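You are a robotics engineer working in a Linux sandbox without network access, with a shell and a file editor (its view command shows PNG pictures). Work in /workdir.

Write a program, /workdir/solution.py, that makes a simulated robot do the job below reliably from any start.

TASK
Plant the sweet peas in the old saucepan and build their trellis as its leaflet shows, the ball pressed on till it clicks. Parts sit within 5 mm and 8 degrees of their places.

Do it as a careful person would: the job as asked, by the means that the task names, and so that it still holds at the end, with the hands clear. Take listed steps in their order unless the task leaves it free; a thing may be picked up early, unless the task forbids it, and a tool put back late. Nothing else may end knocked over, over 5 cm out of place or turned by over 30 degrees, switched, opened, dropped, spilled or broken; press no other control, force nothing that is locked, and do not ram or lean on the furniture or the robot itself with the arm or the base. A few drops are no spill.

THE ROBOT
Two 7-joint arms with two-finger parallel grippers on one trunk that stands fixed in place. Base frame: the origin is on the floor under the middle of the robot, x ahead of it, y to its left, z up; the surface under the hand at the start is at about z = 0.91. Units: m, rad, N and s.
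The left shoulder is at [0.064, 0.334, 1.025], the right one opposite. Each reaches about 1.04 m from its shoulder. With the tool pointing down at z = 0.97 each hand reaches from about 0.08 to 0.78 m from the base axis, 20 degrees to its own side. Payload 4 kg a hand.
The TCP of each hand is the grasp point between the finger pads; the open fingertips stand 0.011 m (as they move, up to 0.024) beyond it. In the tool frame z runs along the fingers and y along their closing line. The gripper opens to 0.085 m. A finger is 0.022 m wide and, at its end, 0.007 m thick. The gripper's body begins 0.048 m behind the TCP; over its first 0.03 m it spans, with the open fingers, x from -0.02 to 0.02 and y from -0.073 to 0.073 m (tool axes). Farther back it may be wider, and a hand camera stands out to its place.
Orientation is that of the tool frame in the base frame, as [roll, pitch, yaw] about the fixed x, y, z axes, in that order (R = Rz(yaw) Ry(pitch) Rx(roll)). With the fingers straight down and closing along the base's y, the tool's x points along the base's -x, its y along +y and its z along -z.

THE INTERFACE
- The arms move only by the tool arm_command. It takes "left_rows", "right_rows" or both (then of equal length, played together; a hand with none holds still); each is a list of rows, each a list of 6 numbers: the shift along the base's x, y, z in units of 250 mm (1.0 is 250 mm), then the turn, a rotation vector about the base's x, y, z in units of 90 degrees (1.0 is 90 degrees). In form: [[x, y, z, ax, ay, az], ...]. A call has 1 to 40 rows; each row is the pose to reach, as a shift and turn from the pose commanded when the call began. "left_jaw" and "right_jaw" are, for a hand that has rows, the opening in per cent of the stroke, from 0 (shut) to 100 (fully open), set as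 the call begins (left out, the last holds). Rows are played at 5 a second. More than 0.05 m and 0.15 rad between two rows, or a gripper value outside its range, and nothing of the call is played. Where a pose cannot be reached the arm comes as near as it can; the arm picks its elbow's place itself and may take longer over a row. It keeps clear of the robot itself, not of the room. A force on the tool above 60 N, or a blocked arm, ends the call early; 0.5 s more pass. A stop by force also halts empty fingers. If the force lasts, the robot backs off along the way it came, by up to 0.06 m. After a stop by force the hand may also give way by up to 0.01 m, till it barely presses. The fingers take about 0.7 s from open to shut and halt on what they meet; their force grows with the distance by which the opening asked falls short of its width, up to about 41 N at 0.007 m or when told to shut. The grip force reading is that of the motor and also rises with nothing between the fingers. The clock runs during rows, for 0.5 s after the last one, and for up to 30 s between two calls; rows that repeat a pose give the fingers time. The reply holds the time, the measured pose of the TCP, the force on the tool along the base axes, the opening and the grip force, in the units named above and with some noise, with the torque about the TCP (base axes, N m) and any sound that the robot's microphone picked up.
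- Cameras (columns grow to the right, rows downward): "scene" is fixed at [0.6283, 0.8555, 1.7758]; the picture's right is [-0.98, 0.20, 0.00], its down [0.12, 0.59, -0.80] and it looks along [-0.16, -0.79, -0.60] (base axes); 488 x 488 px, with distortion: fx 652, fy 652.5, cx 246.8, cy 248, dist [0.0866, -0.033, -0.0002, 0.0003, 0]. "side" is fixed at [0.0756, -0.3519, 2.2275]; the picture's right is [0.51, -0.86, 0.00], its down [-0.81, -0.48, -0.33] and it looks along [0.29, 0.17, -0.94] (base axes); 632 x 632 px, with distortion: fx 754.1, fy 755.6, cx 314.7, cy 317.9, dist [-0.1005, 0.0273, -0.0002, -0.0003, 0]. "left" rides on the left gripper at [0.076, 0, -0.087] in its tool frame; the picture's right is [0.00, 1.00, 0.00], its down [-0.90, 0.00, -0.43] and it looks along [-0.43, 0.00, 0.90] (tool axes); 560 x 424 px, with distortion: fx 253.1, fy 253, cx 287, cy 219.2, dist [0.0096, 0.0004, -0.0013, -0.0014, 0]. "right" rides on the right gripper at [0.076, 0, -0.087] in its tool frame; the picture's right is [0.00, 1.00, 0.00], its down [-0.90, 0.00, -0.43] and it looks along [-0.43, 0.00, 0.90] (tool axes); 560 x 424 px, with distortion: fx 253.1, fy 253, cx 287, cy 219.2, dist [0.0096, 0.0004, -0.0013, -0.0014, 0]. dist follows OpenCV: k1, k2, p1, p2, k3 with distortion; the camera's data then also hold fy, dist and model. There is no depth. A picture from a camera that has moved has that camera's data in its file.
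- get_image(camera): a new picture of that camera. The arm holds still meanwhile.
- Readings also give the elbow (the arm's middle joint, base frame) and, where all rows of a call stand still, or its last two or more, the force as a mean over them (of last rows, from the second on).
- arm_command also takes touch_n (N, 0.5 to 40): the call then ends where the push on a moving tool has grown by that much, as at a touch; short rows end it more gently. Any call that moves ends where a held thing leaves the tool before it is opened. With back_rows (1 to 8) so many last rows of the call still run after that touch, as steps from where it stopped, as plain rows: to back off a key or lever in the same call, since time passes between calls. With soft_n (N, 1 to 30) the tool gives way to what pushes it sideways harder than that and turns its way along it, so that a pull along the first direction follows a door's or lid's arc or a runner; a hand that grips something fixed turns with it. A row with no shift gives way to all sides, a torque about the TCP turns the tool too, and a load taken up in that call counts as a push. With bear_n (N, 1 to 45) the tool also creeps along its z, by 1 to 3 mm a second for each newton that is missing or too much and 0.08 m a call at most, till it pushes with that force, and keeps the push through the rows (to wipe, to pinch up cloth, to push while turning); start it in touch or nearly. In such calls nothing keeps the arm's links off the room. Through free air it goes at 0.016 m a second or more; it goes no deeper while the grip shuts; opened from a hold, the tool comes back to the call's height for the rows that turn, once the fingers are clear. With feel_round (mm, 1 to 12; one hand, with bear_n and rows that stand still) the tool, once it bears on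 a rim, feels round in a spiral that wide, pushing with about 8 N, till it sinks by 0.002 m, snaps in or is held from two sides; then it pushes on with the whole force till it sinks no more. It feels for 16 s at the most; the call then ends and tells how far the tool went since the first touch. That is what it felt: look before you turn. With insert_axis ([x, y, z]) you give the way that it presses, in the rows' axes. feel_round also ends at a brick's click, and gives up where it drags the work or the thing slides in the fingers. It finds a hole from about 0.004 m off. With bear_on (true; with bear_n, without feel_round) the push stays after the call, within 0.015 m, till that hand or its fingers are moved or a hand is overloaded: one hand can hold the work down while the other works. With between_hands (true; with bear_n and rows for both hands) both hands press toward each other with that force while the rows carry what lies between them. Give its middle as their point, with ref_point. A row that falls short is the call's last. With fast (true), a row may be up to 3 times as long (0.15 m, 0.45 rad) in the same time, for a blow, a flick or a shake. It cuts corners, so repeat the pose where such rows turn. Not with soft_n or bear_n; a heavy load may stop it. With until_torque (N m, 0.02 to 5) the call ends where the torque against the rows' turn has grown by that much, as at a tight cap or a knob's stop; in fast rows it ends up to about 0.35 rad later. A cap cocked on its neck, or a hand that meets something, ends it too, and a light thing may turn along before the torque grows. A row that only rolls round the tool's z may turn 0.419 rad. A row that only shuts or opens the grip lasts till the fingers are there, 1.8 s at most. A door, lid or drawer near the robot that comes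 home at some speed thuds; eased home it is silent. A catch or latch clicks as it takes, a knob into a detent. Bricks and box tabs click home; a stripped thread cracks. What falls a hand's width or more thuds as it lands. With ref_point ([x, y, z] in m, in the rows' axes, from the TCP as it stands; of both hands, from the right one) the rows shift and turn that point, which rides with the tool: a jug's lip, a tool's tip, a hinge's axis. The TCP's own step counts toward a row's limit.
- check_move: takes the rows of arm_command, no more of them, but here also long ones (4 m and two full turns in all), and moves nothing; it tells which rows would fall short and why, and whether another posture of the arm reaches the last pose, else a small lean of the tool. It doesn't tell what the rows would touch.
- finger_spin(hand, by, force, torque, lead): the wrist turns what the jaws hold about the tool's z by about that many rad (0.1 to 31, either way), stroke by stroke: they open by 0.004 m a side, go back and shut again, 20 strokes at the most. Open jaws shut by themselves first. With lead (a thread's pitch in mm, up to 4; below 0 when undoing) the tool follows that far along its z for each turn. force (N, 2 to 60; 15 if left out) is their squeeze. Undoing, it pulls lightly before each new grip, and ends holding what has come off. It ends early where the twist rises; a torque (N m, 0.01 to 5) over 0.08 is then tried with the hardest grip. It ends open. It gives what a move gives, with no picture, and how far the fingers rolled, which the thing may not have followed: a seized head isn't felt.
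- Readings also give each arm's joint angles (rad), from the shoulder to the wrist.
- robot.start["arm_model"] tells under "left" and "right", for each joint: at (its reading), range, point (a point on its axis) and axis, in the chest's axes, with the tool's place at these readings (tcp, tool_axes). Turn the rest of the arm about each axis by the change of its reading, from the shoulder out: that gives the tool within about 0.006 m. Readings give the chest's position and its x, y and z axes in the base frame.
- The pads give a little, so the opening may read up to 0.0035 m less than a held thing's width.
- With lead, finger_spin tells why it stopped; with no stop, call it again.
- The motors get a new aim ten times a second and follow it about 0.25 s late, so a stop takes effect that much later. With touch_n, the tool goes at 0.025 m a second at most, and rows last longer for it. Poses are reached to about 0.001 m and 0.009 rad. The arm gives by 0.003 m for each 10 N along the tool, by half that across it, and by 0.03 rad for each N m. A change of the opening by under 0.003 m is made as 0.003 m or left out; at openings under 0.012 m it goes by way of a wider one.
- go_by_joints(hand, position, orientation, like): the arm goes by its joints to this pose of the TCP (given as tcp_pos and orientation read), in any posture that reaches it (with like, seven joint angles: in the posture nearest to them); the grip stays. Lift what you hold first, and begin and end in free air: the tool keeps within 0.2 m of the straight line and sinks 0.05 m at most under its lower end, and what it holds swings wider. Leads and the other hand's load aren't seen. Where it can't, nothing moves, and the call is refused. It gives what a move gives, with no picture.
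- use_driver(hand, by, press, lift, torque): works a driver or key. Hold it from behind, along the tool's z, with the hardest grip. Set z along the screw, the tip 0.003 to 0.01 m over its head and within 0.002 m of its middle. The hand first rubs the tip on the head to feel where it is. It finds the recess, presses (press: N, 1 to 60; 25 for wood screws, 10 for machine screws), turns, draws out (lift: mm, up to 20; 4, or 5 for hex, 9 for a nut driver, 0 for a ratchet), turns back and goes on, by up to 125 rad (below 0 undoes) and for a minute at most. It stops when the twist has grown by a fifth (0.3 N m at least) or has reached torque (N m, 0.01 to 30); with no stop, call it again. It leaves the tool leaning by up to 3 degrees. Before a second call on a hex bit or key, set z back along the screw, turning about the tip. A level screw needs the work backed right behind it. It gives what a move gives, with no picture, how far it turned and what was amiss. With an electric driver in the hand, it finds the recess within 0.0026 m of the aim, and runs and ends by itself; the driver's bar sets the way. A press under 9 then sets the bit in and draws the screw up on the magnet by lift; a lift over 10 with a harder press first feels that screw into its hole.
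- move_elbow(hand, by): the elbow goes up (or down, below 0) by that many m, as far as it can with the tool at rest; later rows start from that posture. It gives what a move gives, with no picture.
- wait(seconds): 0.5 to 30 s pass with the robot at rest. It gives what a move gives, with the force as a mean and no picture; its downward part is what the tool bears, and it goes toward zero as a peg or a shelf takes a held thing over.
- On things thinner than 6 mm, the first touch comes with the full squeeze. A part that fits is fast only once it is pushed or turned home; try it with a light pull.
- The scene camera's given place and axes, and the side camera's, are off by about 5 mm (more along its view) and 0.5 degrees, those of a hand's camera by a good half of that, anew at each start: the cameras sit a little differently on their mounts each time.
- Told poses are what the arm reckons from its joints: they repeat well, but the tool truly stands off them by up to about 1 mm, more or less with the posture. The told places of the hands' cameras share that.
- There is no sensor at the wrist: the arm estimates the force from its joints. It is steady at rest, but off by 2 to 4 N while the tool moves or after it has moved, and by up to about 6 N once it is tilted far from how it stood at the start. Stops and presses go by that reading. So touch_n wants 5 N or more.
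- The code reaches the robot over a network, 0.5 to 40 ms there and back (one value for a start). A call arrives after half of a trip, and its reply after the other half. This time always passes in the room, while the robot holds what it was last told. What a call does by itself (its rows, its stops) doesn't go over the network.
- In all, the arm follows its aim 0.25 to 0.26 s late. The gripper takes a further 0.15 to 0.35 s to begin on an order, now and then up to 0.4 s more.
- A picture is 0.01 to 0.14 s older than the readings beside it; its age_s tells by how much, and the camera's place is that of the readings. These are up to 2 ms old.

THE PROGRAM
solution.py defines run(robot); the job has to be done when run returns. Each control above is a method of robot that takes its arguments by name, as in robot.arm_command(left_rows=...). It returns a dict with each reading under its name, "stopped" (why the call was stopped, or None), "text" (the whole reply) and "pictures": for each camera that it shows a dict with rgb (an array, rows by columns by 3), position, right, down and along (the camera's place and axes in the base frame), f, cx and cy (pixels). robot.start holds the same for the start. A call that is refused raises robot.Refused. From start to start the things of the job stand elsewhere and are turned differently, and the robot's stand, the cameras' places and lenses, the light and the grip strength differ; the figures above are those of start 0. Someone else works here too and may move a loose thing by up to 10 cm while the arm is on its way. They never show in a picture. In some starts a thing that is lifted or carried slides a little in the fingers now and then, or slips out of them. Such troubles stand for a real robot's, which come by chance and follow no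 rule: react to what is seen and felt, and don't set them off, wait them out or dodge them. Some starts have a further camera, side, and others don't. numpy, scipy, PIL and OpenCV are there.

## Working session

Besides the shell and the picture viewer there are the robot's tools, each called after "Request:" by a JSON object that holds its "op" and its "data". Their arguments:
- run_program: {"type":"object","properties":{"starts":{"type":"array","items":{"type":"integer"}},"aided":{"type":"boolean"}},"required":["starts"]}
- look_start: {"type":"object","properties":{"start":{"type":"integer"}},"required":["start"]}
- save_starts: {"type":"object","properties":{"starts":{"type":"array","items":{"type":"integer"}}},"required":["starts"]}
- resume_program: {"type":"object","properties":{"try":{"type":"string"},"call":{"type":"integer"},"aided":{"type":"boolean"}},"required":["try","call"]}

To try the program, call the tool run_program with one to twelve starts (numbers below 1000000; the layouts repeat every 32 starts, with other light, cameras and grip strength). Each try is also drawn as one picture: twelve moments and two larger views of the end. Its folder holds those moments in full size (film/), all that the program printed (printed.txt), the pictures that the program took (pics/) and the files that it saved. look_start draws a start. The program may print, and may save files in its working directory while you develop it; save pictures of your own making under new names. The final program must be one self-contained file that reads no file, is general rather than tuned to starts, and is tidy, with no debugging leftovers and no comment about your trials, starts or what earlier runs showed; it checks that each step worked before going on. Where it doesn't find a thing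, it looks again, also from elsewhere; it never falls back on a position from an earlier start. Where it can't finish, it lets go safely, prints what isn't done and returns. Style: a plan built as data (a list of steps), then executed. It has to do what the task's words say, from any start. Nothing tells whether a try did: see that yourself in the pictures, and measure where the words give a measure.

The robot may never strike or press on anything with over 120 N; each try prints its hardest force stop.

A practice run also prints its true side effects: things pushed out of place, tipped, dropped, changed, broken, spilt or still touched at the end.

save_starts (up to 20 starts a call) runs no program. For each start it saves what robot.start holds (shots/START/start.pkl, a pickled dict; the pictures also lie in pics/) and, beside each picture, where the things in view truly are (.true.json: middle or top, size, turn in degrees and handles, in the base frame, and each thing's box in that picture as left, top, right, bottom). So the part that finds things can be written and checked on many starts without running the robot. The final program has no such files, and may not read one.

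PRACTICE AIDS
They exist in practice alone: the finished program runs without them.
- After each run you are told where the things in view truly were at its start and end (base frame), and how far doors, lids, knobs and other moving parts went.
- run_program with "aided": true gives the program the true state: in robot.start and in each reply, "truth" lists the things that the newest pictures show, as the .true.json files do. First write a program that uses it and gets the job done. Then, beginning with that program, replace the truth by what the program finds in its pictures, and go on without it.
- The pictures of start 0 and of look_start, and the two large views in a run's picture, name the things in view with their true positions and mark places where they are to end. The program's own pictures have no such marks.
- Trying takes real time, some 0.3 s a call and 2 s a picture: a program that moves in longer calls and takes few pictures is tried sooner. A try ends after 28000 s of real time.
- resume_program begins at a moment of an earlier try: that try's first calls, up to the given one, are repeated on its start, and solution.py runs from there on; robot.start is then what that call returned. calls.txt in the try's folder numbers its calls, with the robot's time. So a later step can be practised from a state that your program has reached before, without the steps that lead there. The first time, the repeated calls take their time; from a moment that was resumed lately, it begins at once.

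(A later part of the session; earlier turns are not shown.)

```bash
cd /workdir; cat src/a_geometry.py src/b_shapes.py src/c_vision.py
```

```text
"""Plant the sweet peas in the saucepan and build their trellis, as the leaflet shows.

The hand cameras find each part by fitting its outline. A small planner picks the
hand, the grip and the arm's posture. One hand carries the part while both cameras
line it up with its place. Lengths are in m, poses are 4 x 4 matrices.
"""
import re
import warnings
from dataclasses import dataclass, field
from functools import partial
from itertools import product

import cv2
import numpy as np
from scipy.spatial import ConvexHull, cKDTree
from scipy.spatial.distance import cdist
from scipy.spatial.transform import Rotation

HANDS = ("left", "right")
SIDES = {"left": 1, "right": -1}
X, Y, Z = np.eye(3)
TABLE = 0.91


class Trouble(Exception):
    """Something did not go as planned; the step may be tried again."""


class NoRoom(Trouble):
    """There is no place or no way for an arm."""


class Moved(Trouble):
    """Something is not where it was, so the way has to be planned anew."""


class Slipped(Trouble):
    """The held part has left the fingers."""


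# ---------------------------------------------------------------- geometry

def unit(v):
    return v / np.linalg.norm(v, axis=-1, keepdims=True)


def turns(axis, angles):
    """Rotation matrices about one axis, for one angle or many (rad)."""
    x, y, z = axis
    k = np.array([[0, -z, y], [z, 0, -x], [-y, x, 0.0]])
    a = np.asarray(angles)[..., None, None]
    return np.eye(3) + np.sin(a) * k + (1 - np.cos(a)) * (k @ k)


def pose(position=(0, 0, 0), rotation=np.eye(3)):
    result = np.eye(4)
    result[:3, :3], result[:3, 3] = rotation, position
    return result


def turn(axis, degrees):
    return pose(rotation=turns(axis, np.radians(degrees)))


def twist(six):
    """The pose of a shift and a rotation vector."""
    return pose(six[:3], Rotation.from_rotvec(six[3:]).as_matrix())


def inverse(frame):
    return np.linalg.inv(frame)


def place(frame, points):
    return np.asarray(points) @ frame[:3, :3].T + frame[:3, 3]


def difference(start, end):
    """The shift and the rotation vector from one pose to another, in base axes."""
    turned = Rotation.from_matrix(end[:3, :3] @ start[:3, :3].T)
    return np.r_[end[:3, 3] - start[:3, 3], turned.as_rotvec()]


def between(start, end, share):
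    step = difference(start, end) * share
    return pose(start[:3, 3] + step[:3], twist(step)[:3, :3] @ start[:3, :3])


def shifted(frame, offset):
    return pose(offset) @ frame


def polar(radius, degrees, height=0.0):
    a = np.radians(degrees)
    return np.array([radius * np.cos(a), radius * np.sin(a), height])


def heading(v):
    return np.degrees(np.arctan2(v[1], v[0]))


def angle(a, b):
    return np.degrees(np.arccos(np.clip(unit(a) @ unit(b), -1, 1)))


def pointing(azimuth, tilt, camera_above):
    """The tool turned to an azimuth and tilted that far from straight down."""
    return turn(Z, azimuth) @ turn(Y, 180 - tilt) @ turn(Z, 180 * camera_above)


# ---------------------------------------------------------------- shapes

def lathe(profile, foot=(0, 0, 0)):
    """Corners of an upright round body with this profile of (radius, height)."""
    return np.array([polar(r, a, z) for r, z in profile for a in range(0, 360, 12)]) + foot


def block(low, high):
    return np.array(list(product(*zip(low, high))), float)


def tube(path, radius):
    """Convex pieces of a round bar along a path."""
    path = np.array(path)
    tangents = unit(np.gradient(path, axis=0))
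    side = unit(np.cross(tangents[0], tangents[len(path) // 2]))
    rings = [p + radius * turns(t, np.arange(16) * np.pi / 8) @ side for p, t in zip(path, tangents)]
    return [np.vstack(pair) for pair in zip(rings, rings[1:])]


def thin_out(points, cell):
    return points[np.unique(np.floor(points / cell).astype(int), axis=0, return_index=True)[1]]


class Shape:
    """A rigid body as convex pieces, each (colour, corners); a colour of None is not looked for."""

    def __init__(self, pieces, rough=1.0):
        self.pieces = [piece for piece in pieces if piece[0]]
        self.rough = rough
        self.solids = [corners for _, corners in pieces]
        skins = [(colour, self.skin(corners), corners.mean(0)) for colour, corners in pieces]
        self.cloud = thin_out(np.vstack([skin for _, skin, _ in skins]), 0.0025)
        self.sparse = thin_out(self.cloud, 0.009)
        self.tree = cKDTree(self.cloud)
        self.low, self.high = self.cloud.min(0), self.cloud.max(0)
        self.middle = (self.low + self.high) / 2
        self.inner = {}
        for colour, skin, middle in skins:
            if colour:
                self.inner.setdefault(colour, []).append(middle + 0.7 * (skin - middle))

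    @staticmethod
    def skin(corners):
        triangles = corners[ConvexHull(corners, qhull_options="QJ").simplices]
        areas = np.linalg.norm(np.cross(*(triangles[:, 1:] - triangles[:, :1]).transpose(1, 0, 2)), axis=1)
        random = np.random.default_rng(0)
        chosen = random.choice(len(triangles), int(areas.sum() / 6e-6) + 8, p=areas / areas.sum())
        return np.einsum("nk,nkd->nd", random.dirichlet([1, 1, 1], len(chosen)), triangles[chosen])


def pieces_of(placed):
    """The coloured pieces of several (shape, pose)."""
    return [(colour, place(frame, corners)) for shape, frame in placed for colour, corners in shape.pieces]


CIRCLE = 0.0645            # radius on which the canes stand
CANE_ANGLES = (0, 120, 240)
SOIL = 0.075               # heights in the pan, above the table
RIM = 0.105
HOLE_DEPTH, SLOT_DEPTH, FERRULE_DEPTH, SOCKET_DEPTH = 0.035, 0.035, 0.06, 0.016
CANE_LENGTH = 0.29
LOW_BEAD, HIGH_BEAD = 0.148, 0.224
PEG_FOOT, PEG_TOP = 0.063, 0.076
BALL_RADIUS, BALL_NECK = 0.015, 0.0245
HOLES = [polar(0.040, a, SOIL) for a in (60, 300, 180)]
FERRULES = [polar(CIRCLE, a, SOIL) for a in CANE_ANGLES]
SLOT = np.array([-0.0638, -0.036, SOIL])
RACK_SLOTS = [pose((0, y, 0.005)) for y in (0.075, 0.025, -0.025, -0.075)]


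def pan_wall():
    def stave(a):
        return np.array([polar(r, b, z) for r in (0.086, 0.0915) for b in (a, a + 15) for z in (SOIL, RIM)])
    return [(None, stave(a)) for a in range(0, 360, 15)]


def hoop(colour, sleeve):
    ring = tube([polar(CIRCLE, a, 0.008) for a in range(0, 361, 10)], 0.0035)
    sleeves = [lathe([(sleeve, 0), (sleeve, 0.016)], polar(CIRCLE, a)) for a in CANE_ANGLES]
    return Shape([(colour, piece) for piece in ring + sleeves])


def dome_leg(a, along):
    """A point on a leg of the dome, from the socket (0) to the hub (90)."""
    return polar(CIRCLE * np.cos(np.radians(along)), a, 0.023 + 0.034 * np.sin(np.radians(along)))


def dome():
    pieces = [lathe([(0.012, 0.050), (0.012, PEG_FOOT)]),
              lathe([(0.004, PEG_FOOT), (0.004, PEG_TOP - 0.002), (0.0025, PEG_TOP)])]
    for a in CANE_ANGLES:
        pieces.append(lathe([(0.009, 0), (0.009, 0.021), (0.004, 0.025)], polar(CIRCLE, a)))
        pieces += tube([dome_leg(a, along) for along in range(0, 91, 10)], 0.0035)
    return Shape([("green", piece) for piece in pieces])


HANDLE = np.vstack([block((-0.011, 0.088, 0.068), (0.011, 0.089, 0.082)),
                    block((-0.011, 0.221, 0.090), (0.011, 0.223, 0.104))])
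PAN = Shape([(None, lathe([(0.080, 0), (0.0915, 0.015), (0.0915, SOIL)])), (None, HANDLE)] + pan_wall())
SMALL_MARKS = Shape([("brass", lathe([(0.0086, -0.0002), (0.0086, 0)], p)) for p in FERRULES]
                    + [("black", block((-0.0028, -0.0084, -0.0002), (0.0028, 0.0084, 0)) + SLOT)])
ALL_MARKS = Shape(SMALL_MARKS.pieces + [("black", lathe([(0.0183, -0.0002), (0.0183, 0)], p)) for p in HOLES])
RACK = Shape([("wood", block((-0.04, -0.1, 0), (0.04, 0.1, 0.04)))], rough=3.0)
SEEDLING = Shape([(None, lathe([(0.014, 0), (0.0165, 0.036)])),
                  ("green", lathe([(0.014, 0.040), (0.019, 0.048), (0.018, 0.067), (0.010, 0.080)]))], rough=5.0)
LABEL = Shape([("white", block((-0.0022, -0.008, 0), (0.0022, 0.008, 0.095)))])
CANE = Shape([("straw", lathe([(0.002, 0), (0.005, 0.008), (0.005, LOW_BEAD - 0.005)])),
              ("straw", lathe([(0.00375, LOW_BEAD), (0.00375, CANE_LENGTH - 0.008), (0.0012, CANE_LENGTH)])),
              ("green", lathe([(0.005, LOW_BEAD - 0.006), (0.011, LOW_BEAD - 0.002), (0.011, LOW_BEAD)])),
              ("green", lathe([(0.004, HIGH_BEAD - 0.007), (0.0066, HIGH_BEAD - 0.003), (0.004, HIGH_BEAD)]))])
BLUE_HOOP = hoop("blue", 0.0122)
WHITE_HOOP = hoop("white", 0.0095)
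DOME = dome()
BALL = Shape([("yellow", lathe([(BALL_RADIUS * np.cos(a), BALL_NECK + BALL_RADIUS * np.sin(a))
                                for a in np.radians(np.arange(-84, 85, 12))])),
              ("yellow", lathe([(0.009, 0), (0.009, 0.015)]))])


# ---------------------------------------------------------------- seeing

# colour: (hue, half width of the hues, least saturation)
HUES = {"red": (4, 10, 0.35), "wood": (28, 7, 0.33), "straw": (44, 10, 0.27), "brass": (46, 8, 0.32),
        "yellow": (48, 12, 0.42), "green": (108, 30, 0.24), "blue": (217, 20, 0.26)}


def ramp(value, middle, width):
    return np.clip((value - middle) / width + 0.5, 0, 1)


def sample(image, uv, outside=0):
    uv = np.asarray(uv, np.float32)
    return cv2.remap(image, uv[..., 0], uv[..., 1], cv2.INTER_LINEAR, borderValue=outside)


def camera_pose(picture):
    axes = np.array([picture["right"], picture["down"], picture["along"]], float).T
    return pose(picture["position"], Rotation.from_matrix(axes).as_matrix())


class View:
    """One picture, with its camera's pose and the part of it that the robot does not cover."""

    def __init__(self, picture, hand, correction, spheres):
        self.hand = hand
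        self.told = camera_pose(picture)
        self.frame = self.told @ correction
        self.focal = np.array([picture["f"], picture.get("fy", picture["f"])])
        self.centre = np.array([picture["cx"], picture["cy"]])
        self.dist = np.asarray(picture.get("dist", np.zeros(5)), float)
        image = cv2.GaussianBlur(np.asarray(picture["rgb"], np.float32), (0, 0), 0.7)
        usable = image[(image.min(2) > 25) & (image.max(2) < 245)]
        self.image = image / np.median(usable / usable.mean(1, keepdims=True), 0)
        self.hsv = cv2.cvtColor(self.image / 255, cv2.COLOR_RGB2HSV)
        self.maps = {}
        self.free = self.uncovered(spheres)
        self.depth = np.full(self.free.shape, 9.0, np.float32)

    def rays(self, uv):
        """Directions of these pixels in the base frame."""
        lens = np.array([[self.focal[0], 0, self.centre[0]], [0, self.focal[1], self.centre[1]], [0, 0, 1]])
        flat = cv2.undistortPoints(np.reshape(uv, (-1, 1, 2)).astype(float), lens, self.dist)[:, 0]
        return unit(np.c_[flat, np.ones(len(flat))]) @ self.frame[:3, :3].T

    def uncovered(self, spheres):
        height, width = self.image.shape[:2]
        grid = np.stack(np.meshgrid(np.arange(1.5, width, 4), np.arange(1.5, height, 4)), -1)
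        towards = spheres[:, :3] - self.frame[:3, 3]
        distance, radius = np.linalg.norm(towards, axis=1), spheres[:, 3] + 0.001
        apart = distance > radius + 0.005
        limit = np.sqrt(distance[apart] ** 2 - radius[apart] ** 2)
        hidden = (self.rays(grid).astype(np.float32) @ towards[apart].T.astype(np.float32) > limit).any(1)
        free = cv2.resize(np.float32(~hidden).reshape(grid.shape[:2]), (width, height))
        return cv2.erode(np.float32(free > 0.5), np.ones((7, 7)), borderValue=0)

    def project(self, points, frame=None):
        local = place(inverse(self.frame if frame is None else frame), points)
        depth = local[..., 2]
        x, y = np.clip(local[..., :2] / np.maximum(depth, 0.01)[..., None], -2, 2).T
        k1, k2, p1, p2, k3 = self.dist
        r2 = x * x + y * y
        scale = 1 + r2 * (k1 + r2 * (k2 + r2 * k3))
        bent = np.array([x * scale + 2 * p1 * x * y + p2 * (r2 + 2 * x * x),
                         y * scale + p1 * (r2 + 2 * y * y) + 2 * p2 * x * y]).T
        return np.where(depth[..., None] > 0.01, bent * self.focal + self.centre, -999.0), depth

    def colour(self, name):
        """How much each pixel looks like this colour; white and black count relative to their neighbours."""
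        if name not in self.maps:
            hue, saturation, value = self.hsv.transpose(2, 0, 1)
            if name == "white":
                result = np.log(self.image.min(2) + 12) / 1.1
            elif name == "black":
                result = -np.log(self.image.mean(2) + 6) / 0.9
            else:
                middle, width, least = HUES[name]
                off = np.abs((hue - middle + 180) % 360 - 180)
                result = ramp(width, off, 0.7 * width) * ramp(saturation, least, 0.2) * ramp(value, 0.06, 0.05)
            self.maps[name] = result.astype(np.float32)
        return self.maps[name]

    def heed(self, things):
        """Note how far off these things are at each pixel, for they hide what lies behind them."""
        height, width = np.array(self.free.shape) // 3 + 1
        nearest = np.full((height, width), 9.0, np.float32)
        for thing in things:
            uv, depth = self.project(place(thing.frame, thing.shape.cloud))
            u, v = np.floor(uv / 3).astype(int).T
            inside = (u >= 0) & (u < width) & (v >= 0) & (v < height)
            np.minimum.at(nearest, (v[inside], u[inside]), depth[inside])
        self.depth = cv2.resize(cv2.erode(nearest, np.ones((3, 3))), None, fx=3, fy=3, interpolation=cv2.INTER_NEAREST)

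    def shows(self, uv, depth):
        return sample(self.free, uv) * (sample(self.depth, uv) > np.asarray(depth) - 0.012)


def outline(shape, frame, view, camera):
    """Points on a shape's outline in a view (in the shape's frame), their outward normals and colours."""
    covered = np.zeros(view.free.shape, np.uint8)
    points, normals, colours = [np.zeros((0, 3))], [np.zeros((0, 2))], []
    for colour, corners in shape.pieces:
        uv, depth = view.project(place(frame, corners), camera)
        if depth.min() < 0.02:
            continue
        hull = cv2.convexHull(uv.astype(np.float32), returnPoints=False)[:, 0]
        after = np.roll(hull, -1)
        sides = uv[after] - uv[hull]
        lengths = np.linalg.norm(sides, axis=1) + 1e-9
        marks = np.arange(1.0, lengths.sum(), 2.0)
        side = np.searchsorted(np.cumsum(lengths), marks)
        share = ((np.cumsum(lengths)[side] - marks) / lengths[side])[:, None]
        points.append(corners[hull[side]] * share + corners[after[side]] * (1 - share))
        normals.append(sides[side, ::-1] * (1, -1) / lengths[side, None])
        colours += [colour] * len(side)
        cv2.fillConvexPoly(covered, np.round(uv[hull] * 16).astype(np.int32), 255, shift=4)
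    points, normals, colours = np.vstack(points), np.vstack(normals), np.array(colours)
    if len(points):
        uv, depth = view.project(place(frame, points), camera)
        keep = (sample(covered, [uv + 2.2 * normals])[0] < 40) & (view.shows([uv], [depth])[0] > 0.9)
        points, normals, colours = points[keep], normals[keep], colours[keep]
    return points, normals, colours


def edges(view, uv, normals, colours, reach):
    """How far along each normal (pixels) the colour really ends, and how clearly."""
    offsets = np.arange(-reach - 2.5, reach + 2.6, 0.5)
    lines = uv[:, None] + offsets[:, None] * normals[:, None]
    likeness = np.zeros(lines.shape[:2], np.float32)
    for name in set(colours):
        likeness[colours == name] = sample(view.colour(name), lines[colours == name])
    inside = (likeness[:, :-10] + likeness[:, 2:-8]) / 2
    beyond = (likeness[:, 10:] + likeness[:, 8:-2]) / 2
    free = sample(view.free, lines)
    step = np.clip(inside - beyond, 0, 1) * np.minimum(free[:, :-10], free[:, 10:])
    pixels = sample(view.image, lines)
    slope = np.linalg.norm(pixels[:, 4:] - pixels[:, :-4], axis=2)
    before, at, behind = slope[:, 2:-4], slope[:, 3:-3], slope[:, 4:-2]
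    peak = (at >= before) & (at > behind)
    score = step * peak * np.sqrt(at) * np.exp(-0.5 * (offsets[5:-5] / reach) ** 2)
    best = np.arange(len(uv)), score.argmax(1)
    bend = np.minimum(before[best] + behind[best] - 2 * at[best], -1e-6)
    found = offsets[5:-5][best[1]] + 0.25 * (before[best] - behind[best]) / bend
    return found, np.where(score[best] > 0, ramp(step[best], 0.25, 0.3), 0)


@dataclass
class Guess:
    """Where a shape is thought to be, how sure that is (shift and turn in a pivot's axes), and how well it fits."""
    shape: Shape
    frame: np.ndarray
    doubt: tuple
    pivot: np.ndarray = None
    match: list = field(default_factory=list)
    count: list = field(default_factory=list)

    @property
    def quality(self):
        """The best share of the outline that one view confirms."""
        return max([m / max(c, 30) for m, c in zip(self.match, self.count)], default=0.0)

    @property
    def share(self):
        """The share of the outline that all views together confirm."""
        return sum(self.match) / (sum(self.count) + 20)


POSTURE_DOUBT = (0.0006, 0.0006, 0.0006, 0.002, 0.002, 0.002)
MOUNT_DOUBT = (0.004, 0.004, 0.004, 0.008, 0.008, 0.008)
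COARSE, FINE = (10, 6, 4, 2.5, 2.5), (4, 4, 2.5)       # how far off (pixels) an edge is looked for, round by round


def fit(guesses, views, reaches=COARSE, calibrate=False):
    """Move the guesses till their outlines lie on the pictures' edges. Returns the cameras' mount corrections."""
    first_view, first_mount = 6 * len(guesses), 6 * (len(guesses) + len(views))
    first_blur = first_mount + 6 * len(HANDS)
    doubt = np.concatenate([g.doubt for g in guesses] + [POSTURE_DOUBT] * len(views)
                           + [np.multiply(MOUNT_DOUBT, 1 if calibrate else 1e-3)] * len(HANDS)
                           + [[0.3] * (len(guesses) * len(views))])
    state = np.zeros(len(doubt))
    starts = [g.frame for g in guesses]
    pivots = [pose(g.frame[:3, 3]) if g.pivot is None else g.pivot for g in guesses]

    def camera(j):
        mount = first_mount + 6 * HANDS.index(views[j].hand)
        own = first_view + 6 * j
        return views[j].frame @ twist(state[mount:mount + 6] + state[own:own + 6]), own, mount

    for reach in reaches:
        marks = []
        for (i, guess), (j, view) in product(enumerate(guesses), enumerate(views)):
            points, normals, colours = outline(guess.shape, guess.frame, view, camera(j)[0])
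            if len(points):
                uv = view.project(place(guess.frame, points), camera(j)[0])[0]
                found, clear = edges(view, uv, normals, colours, reach * guess.shape.rough ** 0.7 // 0.5 * 0.5)
                marks.append((i, j, points, normals, (uv * normals).sum(1) + found, clear))
        for _ in range(4):
            normal, gradient = np.diag(doubt ** -2.0), -state / doubt ** 2
            for guess in guesses:
                guess.match, guess.count = [0.0] * len(views), [0] * len(views)
            for i, j, points, normals, wanted, clear in marks:
                guess, (frame, own, mount) = guesses[i], camera(j)
                blur = first_blur + i * len(views) + j
                world = place(guess.frame, points)
                local = place(inverse(frame), world)
                miss = wanted - (views[j].project(world, frame)[0] * normals).sum(1) - state[blur]
                pull = normals * views[j].focal / local[:, 2:]
                pull = np.c_[pull, -(pull * local[:, :2]).sum(1) / local[:, 2]]
                pivot = pivots[i] @ pose(state[6 * i:6 * i + 3])
                at_pivot = pull @ frame[:3, :3].T @ pivot[:3, :3]
                rows = np.zeros((len(points), len(state)))
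                rows[:, 6 * i:6 * i + 6] = np.c_[at_pivot, np.cross(place(inverse(pivot), world), at_pivot)]
                rows[:, own:own + 6] = rows[:, mount:mount + 6] = -np.c_[pull, np.cross(local, pull)]
                rows[:, blur] = 1
                spread = 0.22 * reach * guess.shape.rough
                weight = clear / (1 + (miss / spread) ** 2) ** 2 / (spread + 0.3) ** 2 / guess.shape.rough
                normal += rows.T @ (rows * weight[:, None])
                gradient += rows.T @ (weight * miss)
                guess.match[j] = float((clear * (np.abs(miss) < 1.2 * guess.shape.rough)).sum())
                guess.count[j] = len(points)
            state += np.linalg.solve(normal, gradient)
            for i, guess in enumerate(guesses):
                guess.frame = pivots[i] @ twist(state[6 * i:6 * i + 6]) @ inverse(pivots[i]) @ starts[i]
    return {hand: twist(state[first_mount + 6 * k:first_mount + 6 * k + 6]) for k, hand in enumerate(HANDS)}


def probes(shape, frame):
    """Points in a resting shape and just beside it, as (colour, point, weight)."""
    random = np.random.default_rng(1)
    cloud = place(frame, shape.cloud)
    around = cloud[random.integers(len(cloud), size=1500)] + [polar(0.009, a) for a in random.uniform(0, 360, 1500)]
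    around = around[cKDTree(cloud[:, :2]).query(around[:, :2])[0] > 0.006]
    result = []
    for colour, pieces in shape.inner.items():
        inner = thin_out(place(frame, np.vstack(pieces)), 0.002)
        outer = around[cKDTree(inner).query(around)[0] < 0.017]
        for points, sign in ((inner, 1), (outer, -1)):
            points = points[random.permutation(len(points))[:70]]
            result += [(colour, point, sign / len(points) / len(shape.inner)) for point in points]
    return result


def search(shape, rests, yaws, views, area, number=4):
    """The likeliest poses of a shape that rests in one of these ways, as (score, pose), the best first."""
    cell, layer = 0.003, 0.008
    (x0, x1), (y0, y1) = area
    xs, ys = np.arange(x0, x1, cell), np.arange(y0, y1, cell)
    reach = int(max(np.linalg.norm(place(rest, shape.sparse)[:, :2], axis=1).max() for rest in rests) / cell) + 8
    grid = np.stack(np.meshgrid(x0 + cell * np.arange(-reach, len(xs) + reach),
                                y0 + cell * np.arange(-reach, len(ys) + reach), indexing="ij"), -1)
    layers = {}

    def seen_at(colour, level):
        if (colour, level) not in layers:
            total, weight = 0, 0
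            for view in views:
                uv, depth = view.project(np.dstack([grid, np.full(grid.shape[:2], level * layer)]))
                likeness = view.colour(colour)
                if colour not in HUES:
                    likeness = np.clip(1.5 * (likeness - cv2.GaussianBlur(likeness, (0, 0), 12)), 0, 0.8)
                free = view.shows(uv, depth)
                total, weight = total + free * sample(likeness, uv), weight + free
            layers[colour, level] = total / np.maximum(weight + 0.3, 1)
        return layers[colour, level]

    best, choice = np.full((len(xs), len(ys)), -1.0), np.zeros((len(xs), len(ys)), int)
    frames = []
    for rest in rests:
        marks = probes(shape, rest)
        for yaw in yaws:
            score = np.zeros(best.shape, np.float32)
            points = place(turn(Z, yaw), [point for _, point, _ in marks])
            for (colour, _, weight), (x, y, z) in zip(marks, points):
                i, j = reach + round(x / cell), reach + round(y / cell)
                score += weight * seen_at(colour, round(z / layer))[i:i + len(xs), j:j + len(ys)]
            choice[score > best] = len(frames)
            best = np.maximum(best, score)
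            frames.append(turn(Z, yaw) @ rest)
    found = []
    for _ in range(number):
        i, j = np.unravel_index(best.argmax(), best.shape)
        found.append((float(best[i, j]), shifted(frames[choice[i, j]], (xs[i], ys[j], 0))))
        best[max(i - 11, 0):i + 12, max(j - 11, 0):j + 12] = -1
    return found


def search_fingers(shape, pads, frame, views, number=3):
    """The likeliest poses of a shape that may have slid or turned between two pads (y is their closing line)."""
    steps = np.arange(-0.024, 0.025, 0.003)
    slides = np.array(list(product(steps, [0], steps))) @ pads[:3, :3].T
    turned = [pads @ turn(Y, degrees) @ inverse(pads) @ frame for degrees in range(-90, 91, 3)]
    scores, seen = np.zeros((2, len(turned), len(slides)))
    for (k, candidate), view in product(enumerate(turned), views):
        points, normals, colours = (values[::4] for values in outline(shape, candidate, view, view.frame))
        for name in set(colours):
            uv = view.project(place(candidate, points[colours == name]) + slides[:, None])[0]
            inner, outer = uv - 3 * normals[colours == name], uv + 3 * normals[colours == name]
            free = sample(view.free, inner) * sample(view.free, outer)
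            scores[k] += (free * np.clip(sample(view.colour(name), inner) - sample(view.colour(name), outer), 0, 0.7)).sum(1)
            seen[k] += free.sum(1)
    scores, found = scores / (seen + 15), []
    for _ in range(number):
        k, best = np.unravel_index(scores.argmax(), scores.shape)
        found.append(shifted(turned[k], slides[best]))
        scores[max(k - 2, 0):k + 3, np.linalg.norm(slides - slides[best], axis=1) < 0.005] = -1
    return found
```

```bash
cd /workdir; cat src/d_arm.py src/e_room.py src/h_eyes.py
```

```text
# ---------------------------------------------------------------- the robot's body

def fingertip(width):
    """How far the fingertips stand beyond the TCP at this opening."""
    return np.sqrt(0.0571 ** 2 - (width / 2 - 0.0049) ** 2) - 0.0325


def hand_spheres(width):
    """The gripper as spheres in the tool frame: x, y, z, radius, and the room that each should keep."""
    tip, half = fingertip(width), width / 2
    knuckle = (0.057 + 0.005 * min(width / 0.03, 1), -0.062 - 0.3 * width)
    bars = [((0, 0, -0.137), (0, 0, -0.26), 0.041), ((0, 0, -0.103), (0, 0, -0.117), 0.024),
            ((0, -0.024, -0.084), (0, 0.024, -0.084), 0.021), ((0, -0.008, -0.066), (0, 0.008, -0.066), 0.02),
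            ((0.04, 0, -0.12), (0.081, 0, -0.099), 0.008)]
    bars += [(polar(0.026, a, -0.112), polar(0.026, a + 45, -0.112), 0.014) for a in range(0, 360, 45)]
    for side in (-1, 1):
        bars += [((x, side * (half + 0.0035), tip - 0.0035), (x, side * (half + 0.0035), tip - 0.034), 0.0036)
                 for x in (-0.0075, 0, 0.0075)]
        for x in (-0.006, 0.006):
            elbow = (x, side * (half + 0.024), tip - 0.051)
            bars += [((x, side * (half + 0.008), tip - 0.012), (x, side * (half + 0.008), tip - 0.045), 0.0062),
                     ((x, side * (half + 0.012), tip - 0.048), elbow, 0.008),
                     (elbow, (x, side * knuckle[0], knuckle[1]), 0.0085),
                     ((2.1 * x, side * (half + 0.008), tip - 0.046), (2.1 * x, side * 0.013, -0.075), 0.007)]
        bars += [((0.081, side * 0.006, -0.099), (0.081, side * 0.006, -0.099), 0.018),
                 ((-0.045, side * 0.007, -0.094), (-0.045, side * 0.007, -0.11), 0.015),
                 ((0.064, side * 0.032, -0.154), (0.064, 0, -0.154), 0.019)]
    spheres = []
    for a, b, radius in bars:
        count = 1 + int(np.ceil(np.linalg.norm(np.subtract(a, b)) / (1.2 * radius)))
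        spheres += [(*p, radius, 0.4 * radius - 0.0014 if radius < 0.015 else 0.005)
                    for p in np.linspace(a, b, count)]
    return np.array(spheres)


class Arm:
    """Kinematics of one arm, for many postures at a time."""
    # spheres between two joints: the joints, the share of the way, the radius and the room to keep
    LINKS = [(1, 3, k / 8, 0.056, 0.003 * k) for k in range(2, 8)] + [(3, 5, 0, 0.072, 0.025)] \
        + [(3, 5, k / 7, 0.052, 0.025 - 0.0025 * k) for k in range(1, 7)] + [(3, 5, 1, 0.062, 0.007)]

    def __init__(self, start, hand):
        model = start["arm_model"][hand]
        chest = pose(start["chest position"], np.array(start["chest axes"]).T)
        self.zero = np.array(model["at"])
        self.low, self.high = np.array(model["range"]).T
        self.points = place(chest, model["point"])
        self.axes = unit(np.array(model["axis"]) @ chest[:3, :3].T)
        self.tool = chest @ pose(model["tcp"], Rotation.from_matrix(np.array(model["tool_axes"]).T).as_matrix())
        (tool,), (joints,), (axes,) = self.forward(np.zeros((1, 7)))
        self.signs = np.sign(axes.sum(1))
        self.upright = tool[:3, :3]
        self.shoulder = np.r_[joints[0, :2], joints[1, 2]]
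        self.column = np.array([(*self.shoulder + z * Z, 0.06, 0.04) for z in np.arange(-0.2, 0.35, 0.1)])
        self.lengths = np.diff([joints[1, 2], joints[3, 2], joints[5, 2], tool[2, 3]])

    def forward(self, q):
        """Tool poses, joint places and joint axes."""
        frames = np.tile(np.eye(4), (len(q), 1, 1))
        joints, axes = np.empty((len(q), 7, 3)), np.empty((len(q), 7, 3))
        for i in range(7):
            rotation = frames[:, :3, :3]
            joints[:, i] = rotation @ self.points[i] + frames[:, :3, 3]
            axes[:, i] = rotation @ self.axes[i]
            frames[:, :3, :3] = rotation @ turns(self.axes[i], q[:, i] - self.zero[i])
            frames[:, :3, 3] = joints[:, i] - frames[:, :3, :3] @ self.points[i]
        return frames @ self.tool, joints, axes

    def follow(self, q, goal, rounds=3):
        """The nearest postures that put the tool at a pose close by, and which of them get there."""
        for k in range(rounds + 1):
            tools, joints, axes = self.forward(q)
            d = goal[:3, :3] @ tools[:, :3, :3].transpose(0, 2, 1)
            miss = np.c_[goal[:3, 3] - tools[:, :3, 3], (d - d.transpose(0, 2, 1))[:, [2, 0, 1], [1, 2, 0]] / 2]
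            if k == rounds:
                return q, np.abs(miss).max(1) < 0.002
            jacobian = np.concatenate([np.cross(axes, tools[:, None, :3, 3] - joints), axes], 2)
            square = jacobian.transpose(0, 2, 1) @ jacobian + 1e-5 * np.eye(6)
            q = q + (jacobian @ np.linalg.solve(square, miss[..., None]))[..., 0]

    def postures(self, goal):
        """Postures with the elbow up that reach a pose."""
        upper, fore, hand = self.lengths
        reach = goal[:3, 3] - hand * goal[:3, 2] - self.shoulder
        distance = np.linalg.norm(reach)
        if not 0.24 < distance < upper + fore - 0.004:
            return np.zeros((0, 7))
        along = reach / distance
        up = unit(Z - along * along[2])
        part = (distance ** 2 + upper ** 2 - fore ** 2) / (2 * distance)
        swivel = turns(along, np.radians(np.arange(-72, 73, 9))) @ up
        elbow = part * along + np.sqrt(upper ** 2 - part ** 2) * swivel
        found = []
        for s2, s6 in product((1, -1), repeat=2):
            q1, q2 = np.arctan2(s2 * elbow[:, 1], s2 * elbow[:, 0]), s2 * np.arccos(elbow[:, 2] / upper)
            frames = turns(Z, q1) @ turns(Y, q2)
            forearm = np.einsum("nji,nj->ni", frames, unit(reach - elbow))
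            q3, q4 = np.arctan2(forearm[:, 1], forearm[:, 0]), np.arccos(forearm[:, 2])
            m = (frames @ turns(Z, q3) @ turns(Y, q4)).transpose(0, 2, 1) @ goal[:3, :3] @ self.upright.T
            found.append(np.c_[q1, q2, q3, q4, np.arctan2(s6 * m[:, 1, 2], s6 * m[:, 0, 2]),
                               s6 * np.arccos(np.clip(m[:, 2, 2], -1, 1)),
                               np.arctan2(s6 * m[:, 2, 1], -s6 * m[:, 2, 0])] * self.signs)
        q, reached = self.follow(np.vstack(found), goal, 4)
        return q[reached & (self.slack(q) > 0.05)]

    def slack(self, q):
        """How far (rad) the postures are from a joint's end, or from a stretched elbow."""
        return np.minimum(np.minimum(q - self.low, self.high - q).min(-1), q[..., 3] - 0.3)

    def link_spheres(self, joints):
        """Upper arm and forearm as spheres, like hand_spheres but in the base frame."""
        a, b, share, radius, room = (np.array(column) for column in zip(*self.LINKS))
        centres = joints[:, a] + share[:, None] * (joints[:, b] - joints[:, a])
        return np.dstack([centres, np.broadcast_to(np.c_[radius, room], (len(joints), len(a), 2))])

    def spheres(self, q, at_tool):
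        tools, joints, _ = self.forward(q)
        return np.concatenate([self.link_spheres(joints), carry(tools, at_tool)], 1)


def carry(tools, spheres):
    """Spheres of the tool frame at each of these tool poses."""
    result = np.tile(spheres, (len(tools), 1, 1))
    result[..., :3] = spheres[:, :3] @ tools[:, :3, :3].transpose(0, 2, 1) + tools[:, None, :3, 3]
    return result



# ---------------------------------------------------------------- the room

FAR = 0.04                 # gaps wider than this count as this
TABLE_DEPTH = 0.415        # from the table's front edge to the leaflet
LEEWAYS = (0.0, 0.002, 0.004)
MAST = [(0, 0, z, 0.05, 0.02) for z in np.arange(0.8, 1.9, 0.06)]


class Room:
    """What the arms have to keep off: the table, the wall, the leaflet's stand and the things."""

    def __init__(self):
        self.things = []
        self.floor = TABLE + CANE_LENGTH + 0.02
        self.wall, self.back = -0.5, 0.62
        self.leeway = 0.0          # how much of the room to keep is given up where a part stands in a tight spot

    def measure(self, views):
        """Find where the dark table ends at the wall on the right and at the leaflet ahead."""
        def border(points):
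            bright = seen = 0
            for view in views:
                uv = view.project(points)[0]
                free = sample(view.free, uv)
                bright, seen = bright + free * sample(view.colour("white"), uv), seen + free
            profile = np.array([np.median(b[s > 0.5] / s[s > 0.5]) if s.max() > 0.5 else np.nan
                                for b, s in zip(bright, seen)])
            windows = np.lib.stride_tricks.sliding_window_view(profile, 32)
            rise = np.nan_to_num(np.median(windows[:, 16:], 1) - windows[:, :16].mean(1))
            if rise.max() < 0.3:
                raise Trouble("the table's edges are not in sight")
            first = np.argmax(rise > 0.9 * rise.max())
            window = np.nan_to_num(profile[first:first + 32], nan=np.nanmax(profile))
            steps = [window[k:k + 3].mean() - window[k - 3:k].mean() for k in range(12, 26)]
            return points[first + 11 + np.argmax(steps):, 0][:2].mean(0)

        ys, xs = np.meshgrid(np.arange(-0.35, -0.8, -0.002), np.arange(0.32, 0.6, 0.01), indexing="ij")
        self.wall = border(np.dstack([xs, ys, np.full(xs.shape, TABLE)]))[1]
        xs, ys = np.meshgrid(np.arange(0.5, 0.85, 0.002), np.arange(-0.25, 0.03, 0.01), indexing="ij")
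        self.back = border(np.dstack([xs, ys, np.full(xs.shape, TABLE)]))[0] - 0.004

    def gaps(self, spheres, ignore=()):
        """The room to spare for each sphere of each set."""
        centres, need = spheres[..., :3], spheres[..., 3] + spheres[..., 4] - self.leeway
        x, y, z = np.moveaxis(centres, -1, 0)
        leaflet = np.maximum((self.back + 0.55 * (z - TABLE) - x) * 0.87, self.wall + 0.22 - y)
        table = np.maximum(z - self.floor, 0.19 - x)
        gaps = np.minimum(np.minimum.reduce([table, leaflet, y - self.wall, self.back + 0.2 - x]) - need, FAR)
        low, high = (centres - need[..., None]).min((0, 1)), (centres + need[..., None]).max((0, 1))
        for thing in self.things:
            if thing in ignore or thing.frame is None:
                continue
            corners = place(thing.frame, block(thing.shape.low, thing.shape.high))
            first, last = corners.min(0) - FAR, corners.max(0) + FAR
            if (first < high).all() and (last > low).all():
                near = (z < last[2] + need) & (y > first[1] - need) & (y < last[1] + need) \
                    & (x > first[0] - need) & (x < last[0] + need)
                if near.any():
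                    distance = thing.shape.tree.query(place(inverse(thing.frame), centres[near]),
                                                      distance_upper_bound=FAR + need[near].max())[0]
                    gaps[near] = np.minimum(gaps[near], distance - need[near])
        return gaps

    def gap(self, spheres, ignore=()):
        return self.gaps(spheres, ignore).min(-1)

    def in_sight(self, eye, points, spheres, ignore=()):
        """Which points nothing hides from an eye: neither a thing nor these spheres."""
        length = np.linalg.norm(eye - points, axis=1)
        along = np.minimum(np.arange(0.016, 0.3, 0.005), length[:, None])
        rays = points[:, None] + along[..., None] * unit(eye - points)[:, None]
        clear = self.gap(np.dstack([rays, np.full((*along.shape, 2), (0.003, 0))]), ignore) > 0
        offsets = spheres[:, :3] - points[:, None]
        nearest = np.clip(np.einsum("nmk,nk->nm", offsets, unit(eye - points)), 0, length[:, None])
        passing = np.linalg.norm(offsets - nearest[..., None] * unit(eye - points)[:, None], axis=2)
        return clear & (passing > spheres[:, 3] + 0.002).all(1)


def apart(spheres, others):
    """The least room to spare between each set of spheres and some other spheres."""
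    others = np.asarray(others)
    distance = cdist(spheres[..., :3].reshape(-1, 3), others[:, :3]) - others[:, 3] - others[:, 4]
    return (distance.min(1).reshape(spheres.shape[:-1]) - spheres[..., 3] - spheres[..., 4]).min(-1)


# ---------------------------------------------------------------- finding things

TOP = ((0.2, 0.75), (-0.68, 0.3))        # the part of the table that is searched
# hand, the middle of what it looks at, and the camera's azimuth and elevation as seen from there
SURVEY = [("left", (0.45, 0.0), 170, 70), ("right", (0.45, -0.38), 170, 70),
          ("left", (0.58, -0.15), 90, 70), ("right", (0.58, -0.38), 110, 70),
          ("left", (0.36, -0.2), 90, 55), ("right", (0.4, -0.45), 130, 70),
          ("left", (0.55, -0.35), 70, 55), ("left", (0.5, 0.1), 120, 70)]
CALIBRATION = {"left": [(180, 70), (120, 40), (75, 55), (200, 40)], "right": [(180, 70), (200, 40), (255, 55), (150, 45)]}


def near_to(azimuth, elevation):
    """A dislike of camera directions that grows with their distance from this one."""
    return lambda a, e: (abs((a - azimuth + 180) % 360 - 180) * np.cos(np.radians(elevation)) + abs(e - elevation)) / 10


def around(frame, reach):
    return [(max(low, middle - reach), min(high, middle + reach)) for middle, (low, high) in zip(frame[:2, 3], TOP)]


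def in_fingers(shape, frame, pads):
    """A guess for a part between two pads. The label's outline says little about its turn, so that is kept."""
    if shape is LABEL:
        return Guess(shape, frame, (0.004, 0.002, 0.004, 0.03, 0.08, 0.0005), pose(pads[:3, 3], frame[:3, :3]))
    return Guess(shape, frame, (0.004, 0.001, 0.004, 0.02, 0.08, 0.04), pads)


class Eyes:
    """Keeps the places of the things up to date."""

    def __init__(self, mover, room):
        self.mover, self.room = mover, room
        self.pan, self.rack = room.things[:2]

    def heed(self, views, *but):
        for view in views:
            view.heed([thing for thing in self.room.things
                       if thing.frame is not None and (thing not in but or thing.shape is PAN)])

    @staticmethod
    def resting(thing, frame, doubt=0.01):
        """A guess for a thing that rests on something level."""
        leaning = {CANE: 0.02, LABEL: 0.01, BALL: 0.15}.get(thing.shape, 0.002)
        turning = 0.03 if thing.shape is LABEL and frame[2, 2] > 0.9 else 0.3
        return Guess(thing.looks, frame, (doubt, doubt, 0.0001, leaning, leaning, turning))

    def find(self, thing, views, area, fallen=False, ignore=(), least_score=0.25):
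        """Search an area for a thing; tells whether it was found."""
        self.heed(views, thing, *ignore)
        twins = [t.frame for t in self.room.things if t.shape is thing.shape and t is not thing and t.frame is not None]
        guesses = []
        for rest in thing.rests[:None if fallen else 1]:
            upright = rest[2, 2] > 0.9
            yaws = range(-60, 60, 5) if upright and thing.period in (120, 360) else \
                [0] if upright and not thing.period else range(0, 180 if upright else 360, 10)
            for score, frame in search(thing.looks, [rest], yaws, views, area):
                guess = self.resting(thing, frame)
                if score > least_score:
                    fit([guess], views)
                    if guess.quality > 0.5 and all(np.linalg.norm((guess.frame - t)[:3, 3]) > 0.02 for t in twins):
                        guesses.append((score * guess.share, guess.frame))
        if guesses:
            thing.frame = max(guesses, key=lambda guess: guess[0])[1]
            self.find_turn(thing, views, 0)
        return bool(guesses)

    def find_turn(self, thing, views, margin):
        """Hoops and the ball look much the same however they are turned, so try all turns; a new one has to win by a margin."""
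        if thing.shape in (BLUE_HOOP, WHITE_HOOP, BALL):
            centre = pose(place(thing.frame, BALL_NECK * Z * (thing.shape is BALL)))
            guesses = [self.resting(thing, centre @ turn(Z, a) @ inverse(centre) @ thing.frame)
                       for a in np.linspace(0, thing.period or 360, 16, endpoint=False)]
            for guess in guesses:
                fit([guess], views, FINE)
            thing.frame = max(guesses, key=lambda guess: guess.share + margin * (guess is guesses[0])).frame

    @staticmethod
    def find_in_fingers(shape, pads, frame, views):
        """The best guess for a held part, which may have slid between the pads and turned about its own axis."""
        def merit(guess):
            """The farther a guess is from where the part was, the better it has to fit."""
            moved = np.linalg.norm(place(guess.frame, shape.sparse) - place(frame, shape.sparse), axis=1).max()
            return guess.share - min(1.5 * moved, 0.15) - 0.01 * (guess is not still)

        def best_of(so_far, frames):
            guesses = [in_fingers(shape, candidate, pads) for candidate in frames]
            for guess in guesses:
                fit([guess], views)
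            return max([so_far] + [guess for guess in guesses if guess.quality > 0.45], key=merit)

        still = in_fingers(shape, frame, pads)
        fit([still], views, FINE)
        best = best_of(still, [shifted(frame, -depth * Z) for depth in (0, 0.006, 0.012, 0.018, 0.024)])
        if shape is not SEEDLING:
            best = best_of(best, search_fingers(shape, pads, frame, views))
        if shape in (BLUE_HOOP, WHITE_HOOP):
            best = best_of(best, [best.frame @ turn(Z, degrees) for degrees in (-24, -18, -12, -6, 6, 12, 18, 24)])
        return best

    def find_racked(self, thing, views, fallen):
        """Find a cane or the label in the rack; tells whether it is there."""
        if self.rack.frame is None or thing.shape not in (CANE, LABEL):
            return False
        self.heed(views, thing)
        self.rack.frame = self.rack.frame @ turn(Z, 180 * (self.rack.frame[0, 0] < 0))
        free = [slot for slot in RACK_SLOTS if all(t.slot is not slot for t in self.room.things)]
        guesses = [self.resting(thing, self.rack.frame @ slot, 0.004) for slot in free]
        for guess in guesses:
            fit([guess], views)
        best = max(range(len(free)), key=lambda k: guesses[k].quality)
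        if guesses[best].quality > (0.2 if len(free) == 1 and not fallen else 0.5):
            thing.frame, thing.slot = guesses[best].frame, free[best]
        return thing.slot is not None

    def confirm(self, thing, views, doubt=0.01):
        """Refine a thing's place if it is still about where it was. What stands in the rack counts as one thing."""
        racked = [t for t in self.room.things if t.slot is not None]
        if thing in racked or (thing is self.rack and racked):
            self.heed(views, *racked)
            shape = Shape(pieces_of((t.shape, t.slot) for t in racked))
            guess = Guess(shape, self.rack.frame, (doubt, doubt, 0.0001, 0.003, 0.003, 10 * doubt), pose(thing.frame[:3, 3]))
            thing = self.rack
        else:
            self.heed(views, thing)
            guess = self.resting(thing, thing.frame, doubt)
        fit([guess], views)
        if guess.quality > 0.4:
            self.move(thing, guess.frame)
            self.find_turn(thing, views, 0.08)
        return guess.quality > 0.4

    def move(self, thing, frame):
        """Note a thing's new place; what stands in it goes along."""
        for part in self.room.things:
            if thing is self.rack and part.slot is not None:
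                part.frame = frame @ part.slot
            if thing is self.pan and part.placed:
                part.frame = frame @ inverse(thing.frame) @ part.frame
        thing.frame = frame

    def look_round(self, things, views=(), least=0, fallen=False):
        """Look from one place after another till all these things are found."""
        views = list(views)
        for count, (hand, target, azimuth, elevation) in enumerate(SURVEY, 1):
            views += self.mover.watch(hand, (*target, TABLE + 0.05), 0.4, near_to(azimuth, elevation), self.room.things)
            if views and count >= least and all([self.spot(thing, views, TOP, fallen) for thing in things]):
                return views
            missing = [thing for thing in things if thing.frame is None]
            if self.rack in things and any(thing.shape in (CANE, LABEL) for thing in missing):
                for thing in things:
                    if thing.shape in (RACK, CANE, LABEL):
                        thing.frame = thing.slot = None
        raise Trouble("not found: " + ", ".join(thing.name for thing in missing))

    def look_down(self, frame, distance, ignore):
        """A view from above of the table at this place, if a free hand can get there."""
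        hand = HANDS[bool(frame[1, 3] < -0.12)]
        return self.mover.watch(hand, (*frame[:2, 3], TABLE + 0.04), distance, near_to(170, 70), ignore)

    def spot(self, thing, views, area, fallen):
        """Whether a thing's place is known, or can be told from these views."""
        return thing.frame is not None or self.find_racked(thing, views, fallen) \
            or (fallen or thing.shape is not LABEL) and self.find(thing, views, area, fallen)

    def find_again(self, thing, views, fallen=False):
        """Find a thing that is not where it was: near there first, then anywhere."""
        lost = [thing]
        if thing.slot is not None:
            lost = [self.rack] + [t for t in self.room.things if t.slot is not None]
        stood = lost[0].frame
        for hand in HANDS:
            if np.linalg.norm((self.mover.tool(hand) - stood)[:2, 3]) < 0.3:
                self.mover.rise(hand, TABLE + max(t.shape.high[2] for t in lost) + 0.08)
        views = views + self.look_down(stood, 0.36, lost)
        for t in lost:
            t.frame = t.slot = None
        if not all([self.spot(t, views, around(stood, 0.15), fallen) for t in lost]):
            views = self.look_round(lost, views, fallen=True)
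        self.confirm(thing, views)

    def check_pan(self, hand):
        """Find the pan again with this hand's camera, as one thing with what stands in it."""
        pan, planted, views = self.pan, [thing for thing in self.room.things if thing.placed], []
        pieces = pieces_of((t.shape, inverse(pan.frame) @ t.frame) for t in planted if t.shape is not SEEDLING)
        whole = Thing(pan.name, Shape(pan.looks.pieces + pieces), pan.period, pan.rests)
        for azimuth in (90, 170, 130):
            views += self.mover.watch(hand, place(pan.frame, whole.shape.middle), 0.32,
                                      near_to(SIDES[hand] * azimuth, 50), planted)
            if len(views) > 1 and self.find(whole, views, around(pan.frame, 0.13), ignore=planted, least_score=0):
                return self.move(pan, whole.frame)
        raise Trouble("the saucepan is not found again")

    def find_at(self, part, frames):
        """Find a part close to one of these poses, if need be with a look from elsewhere; tells whether it is there."""
        views = [self.mover.view(hand) for hand in HANDS]
        for azimuth in (150, 210, None):
            self.heed(views, part)
            guesses = [Guess(part.looks, frame, (0.003, 0.003, 0.004, 0.04, 0.04, 0.02)) for frame in frames]
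            for guess in guesses:
                fit([guess], views)
            best = max(guesses, key=lambda guess: guess.share + 0.05 * (guess is guesses[0]))
            if best.quality > 0.45:
                part.frame = best.frame
                return True
            if azimuth:
                views += self.mover.watch(HANDS[azimuth > 180], place(frames[0], part.shape.middle), 0.26,
                                          near_to(azimuth, 40), [part])
        return False

    def find_missing(self, but):
        missing = [thing for thing in self.room.things if thing.frame is None and thing is not but]
        if missing:
            self.look_round(missing, fallen=True)

    def survey(self):
        """Find everything from above, then learn from close looks at the pan how the cameras sit."""
        mover, room = self.mover, self.room
        views = [mover.view(hand) for hand in HANDS]
        room.measure(views)
        for hand in HANDS:
            mover.rise_clear(hand)
        views = self.look_round(room.things, views, least=2)
        room.floor = TABLE
        for hand, directions in CALIBRATION.items():
            for direction in directions:
                views += mover.watch(hand, place(self.pan.frame, FERRULES), 0.24, near_to(*direction))
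        sharp = [thing for thing in room.things if thing.shape in (PAN, BLUE_HOOP, WHITE_HOOP, DOME)]
        self.heed(views, *sharp)
        mover.mounts = fit([self.resting(thing, thing.frame) for thing in sharp], views, calibrate=True)
        for view in views:
            view.frame = view.told @ mover.mounts[view.hand]
        room.measure(views)
        ball = next(thing for thing in room.things if thing.shape is BALL)
        views += self.look_down(ball.frame, 0.25, [ball])
        for thing in room.things:
            if thing.slot is None:
                self.confirm(thing, views)
```

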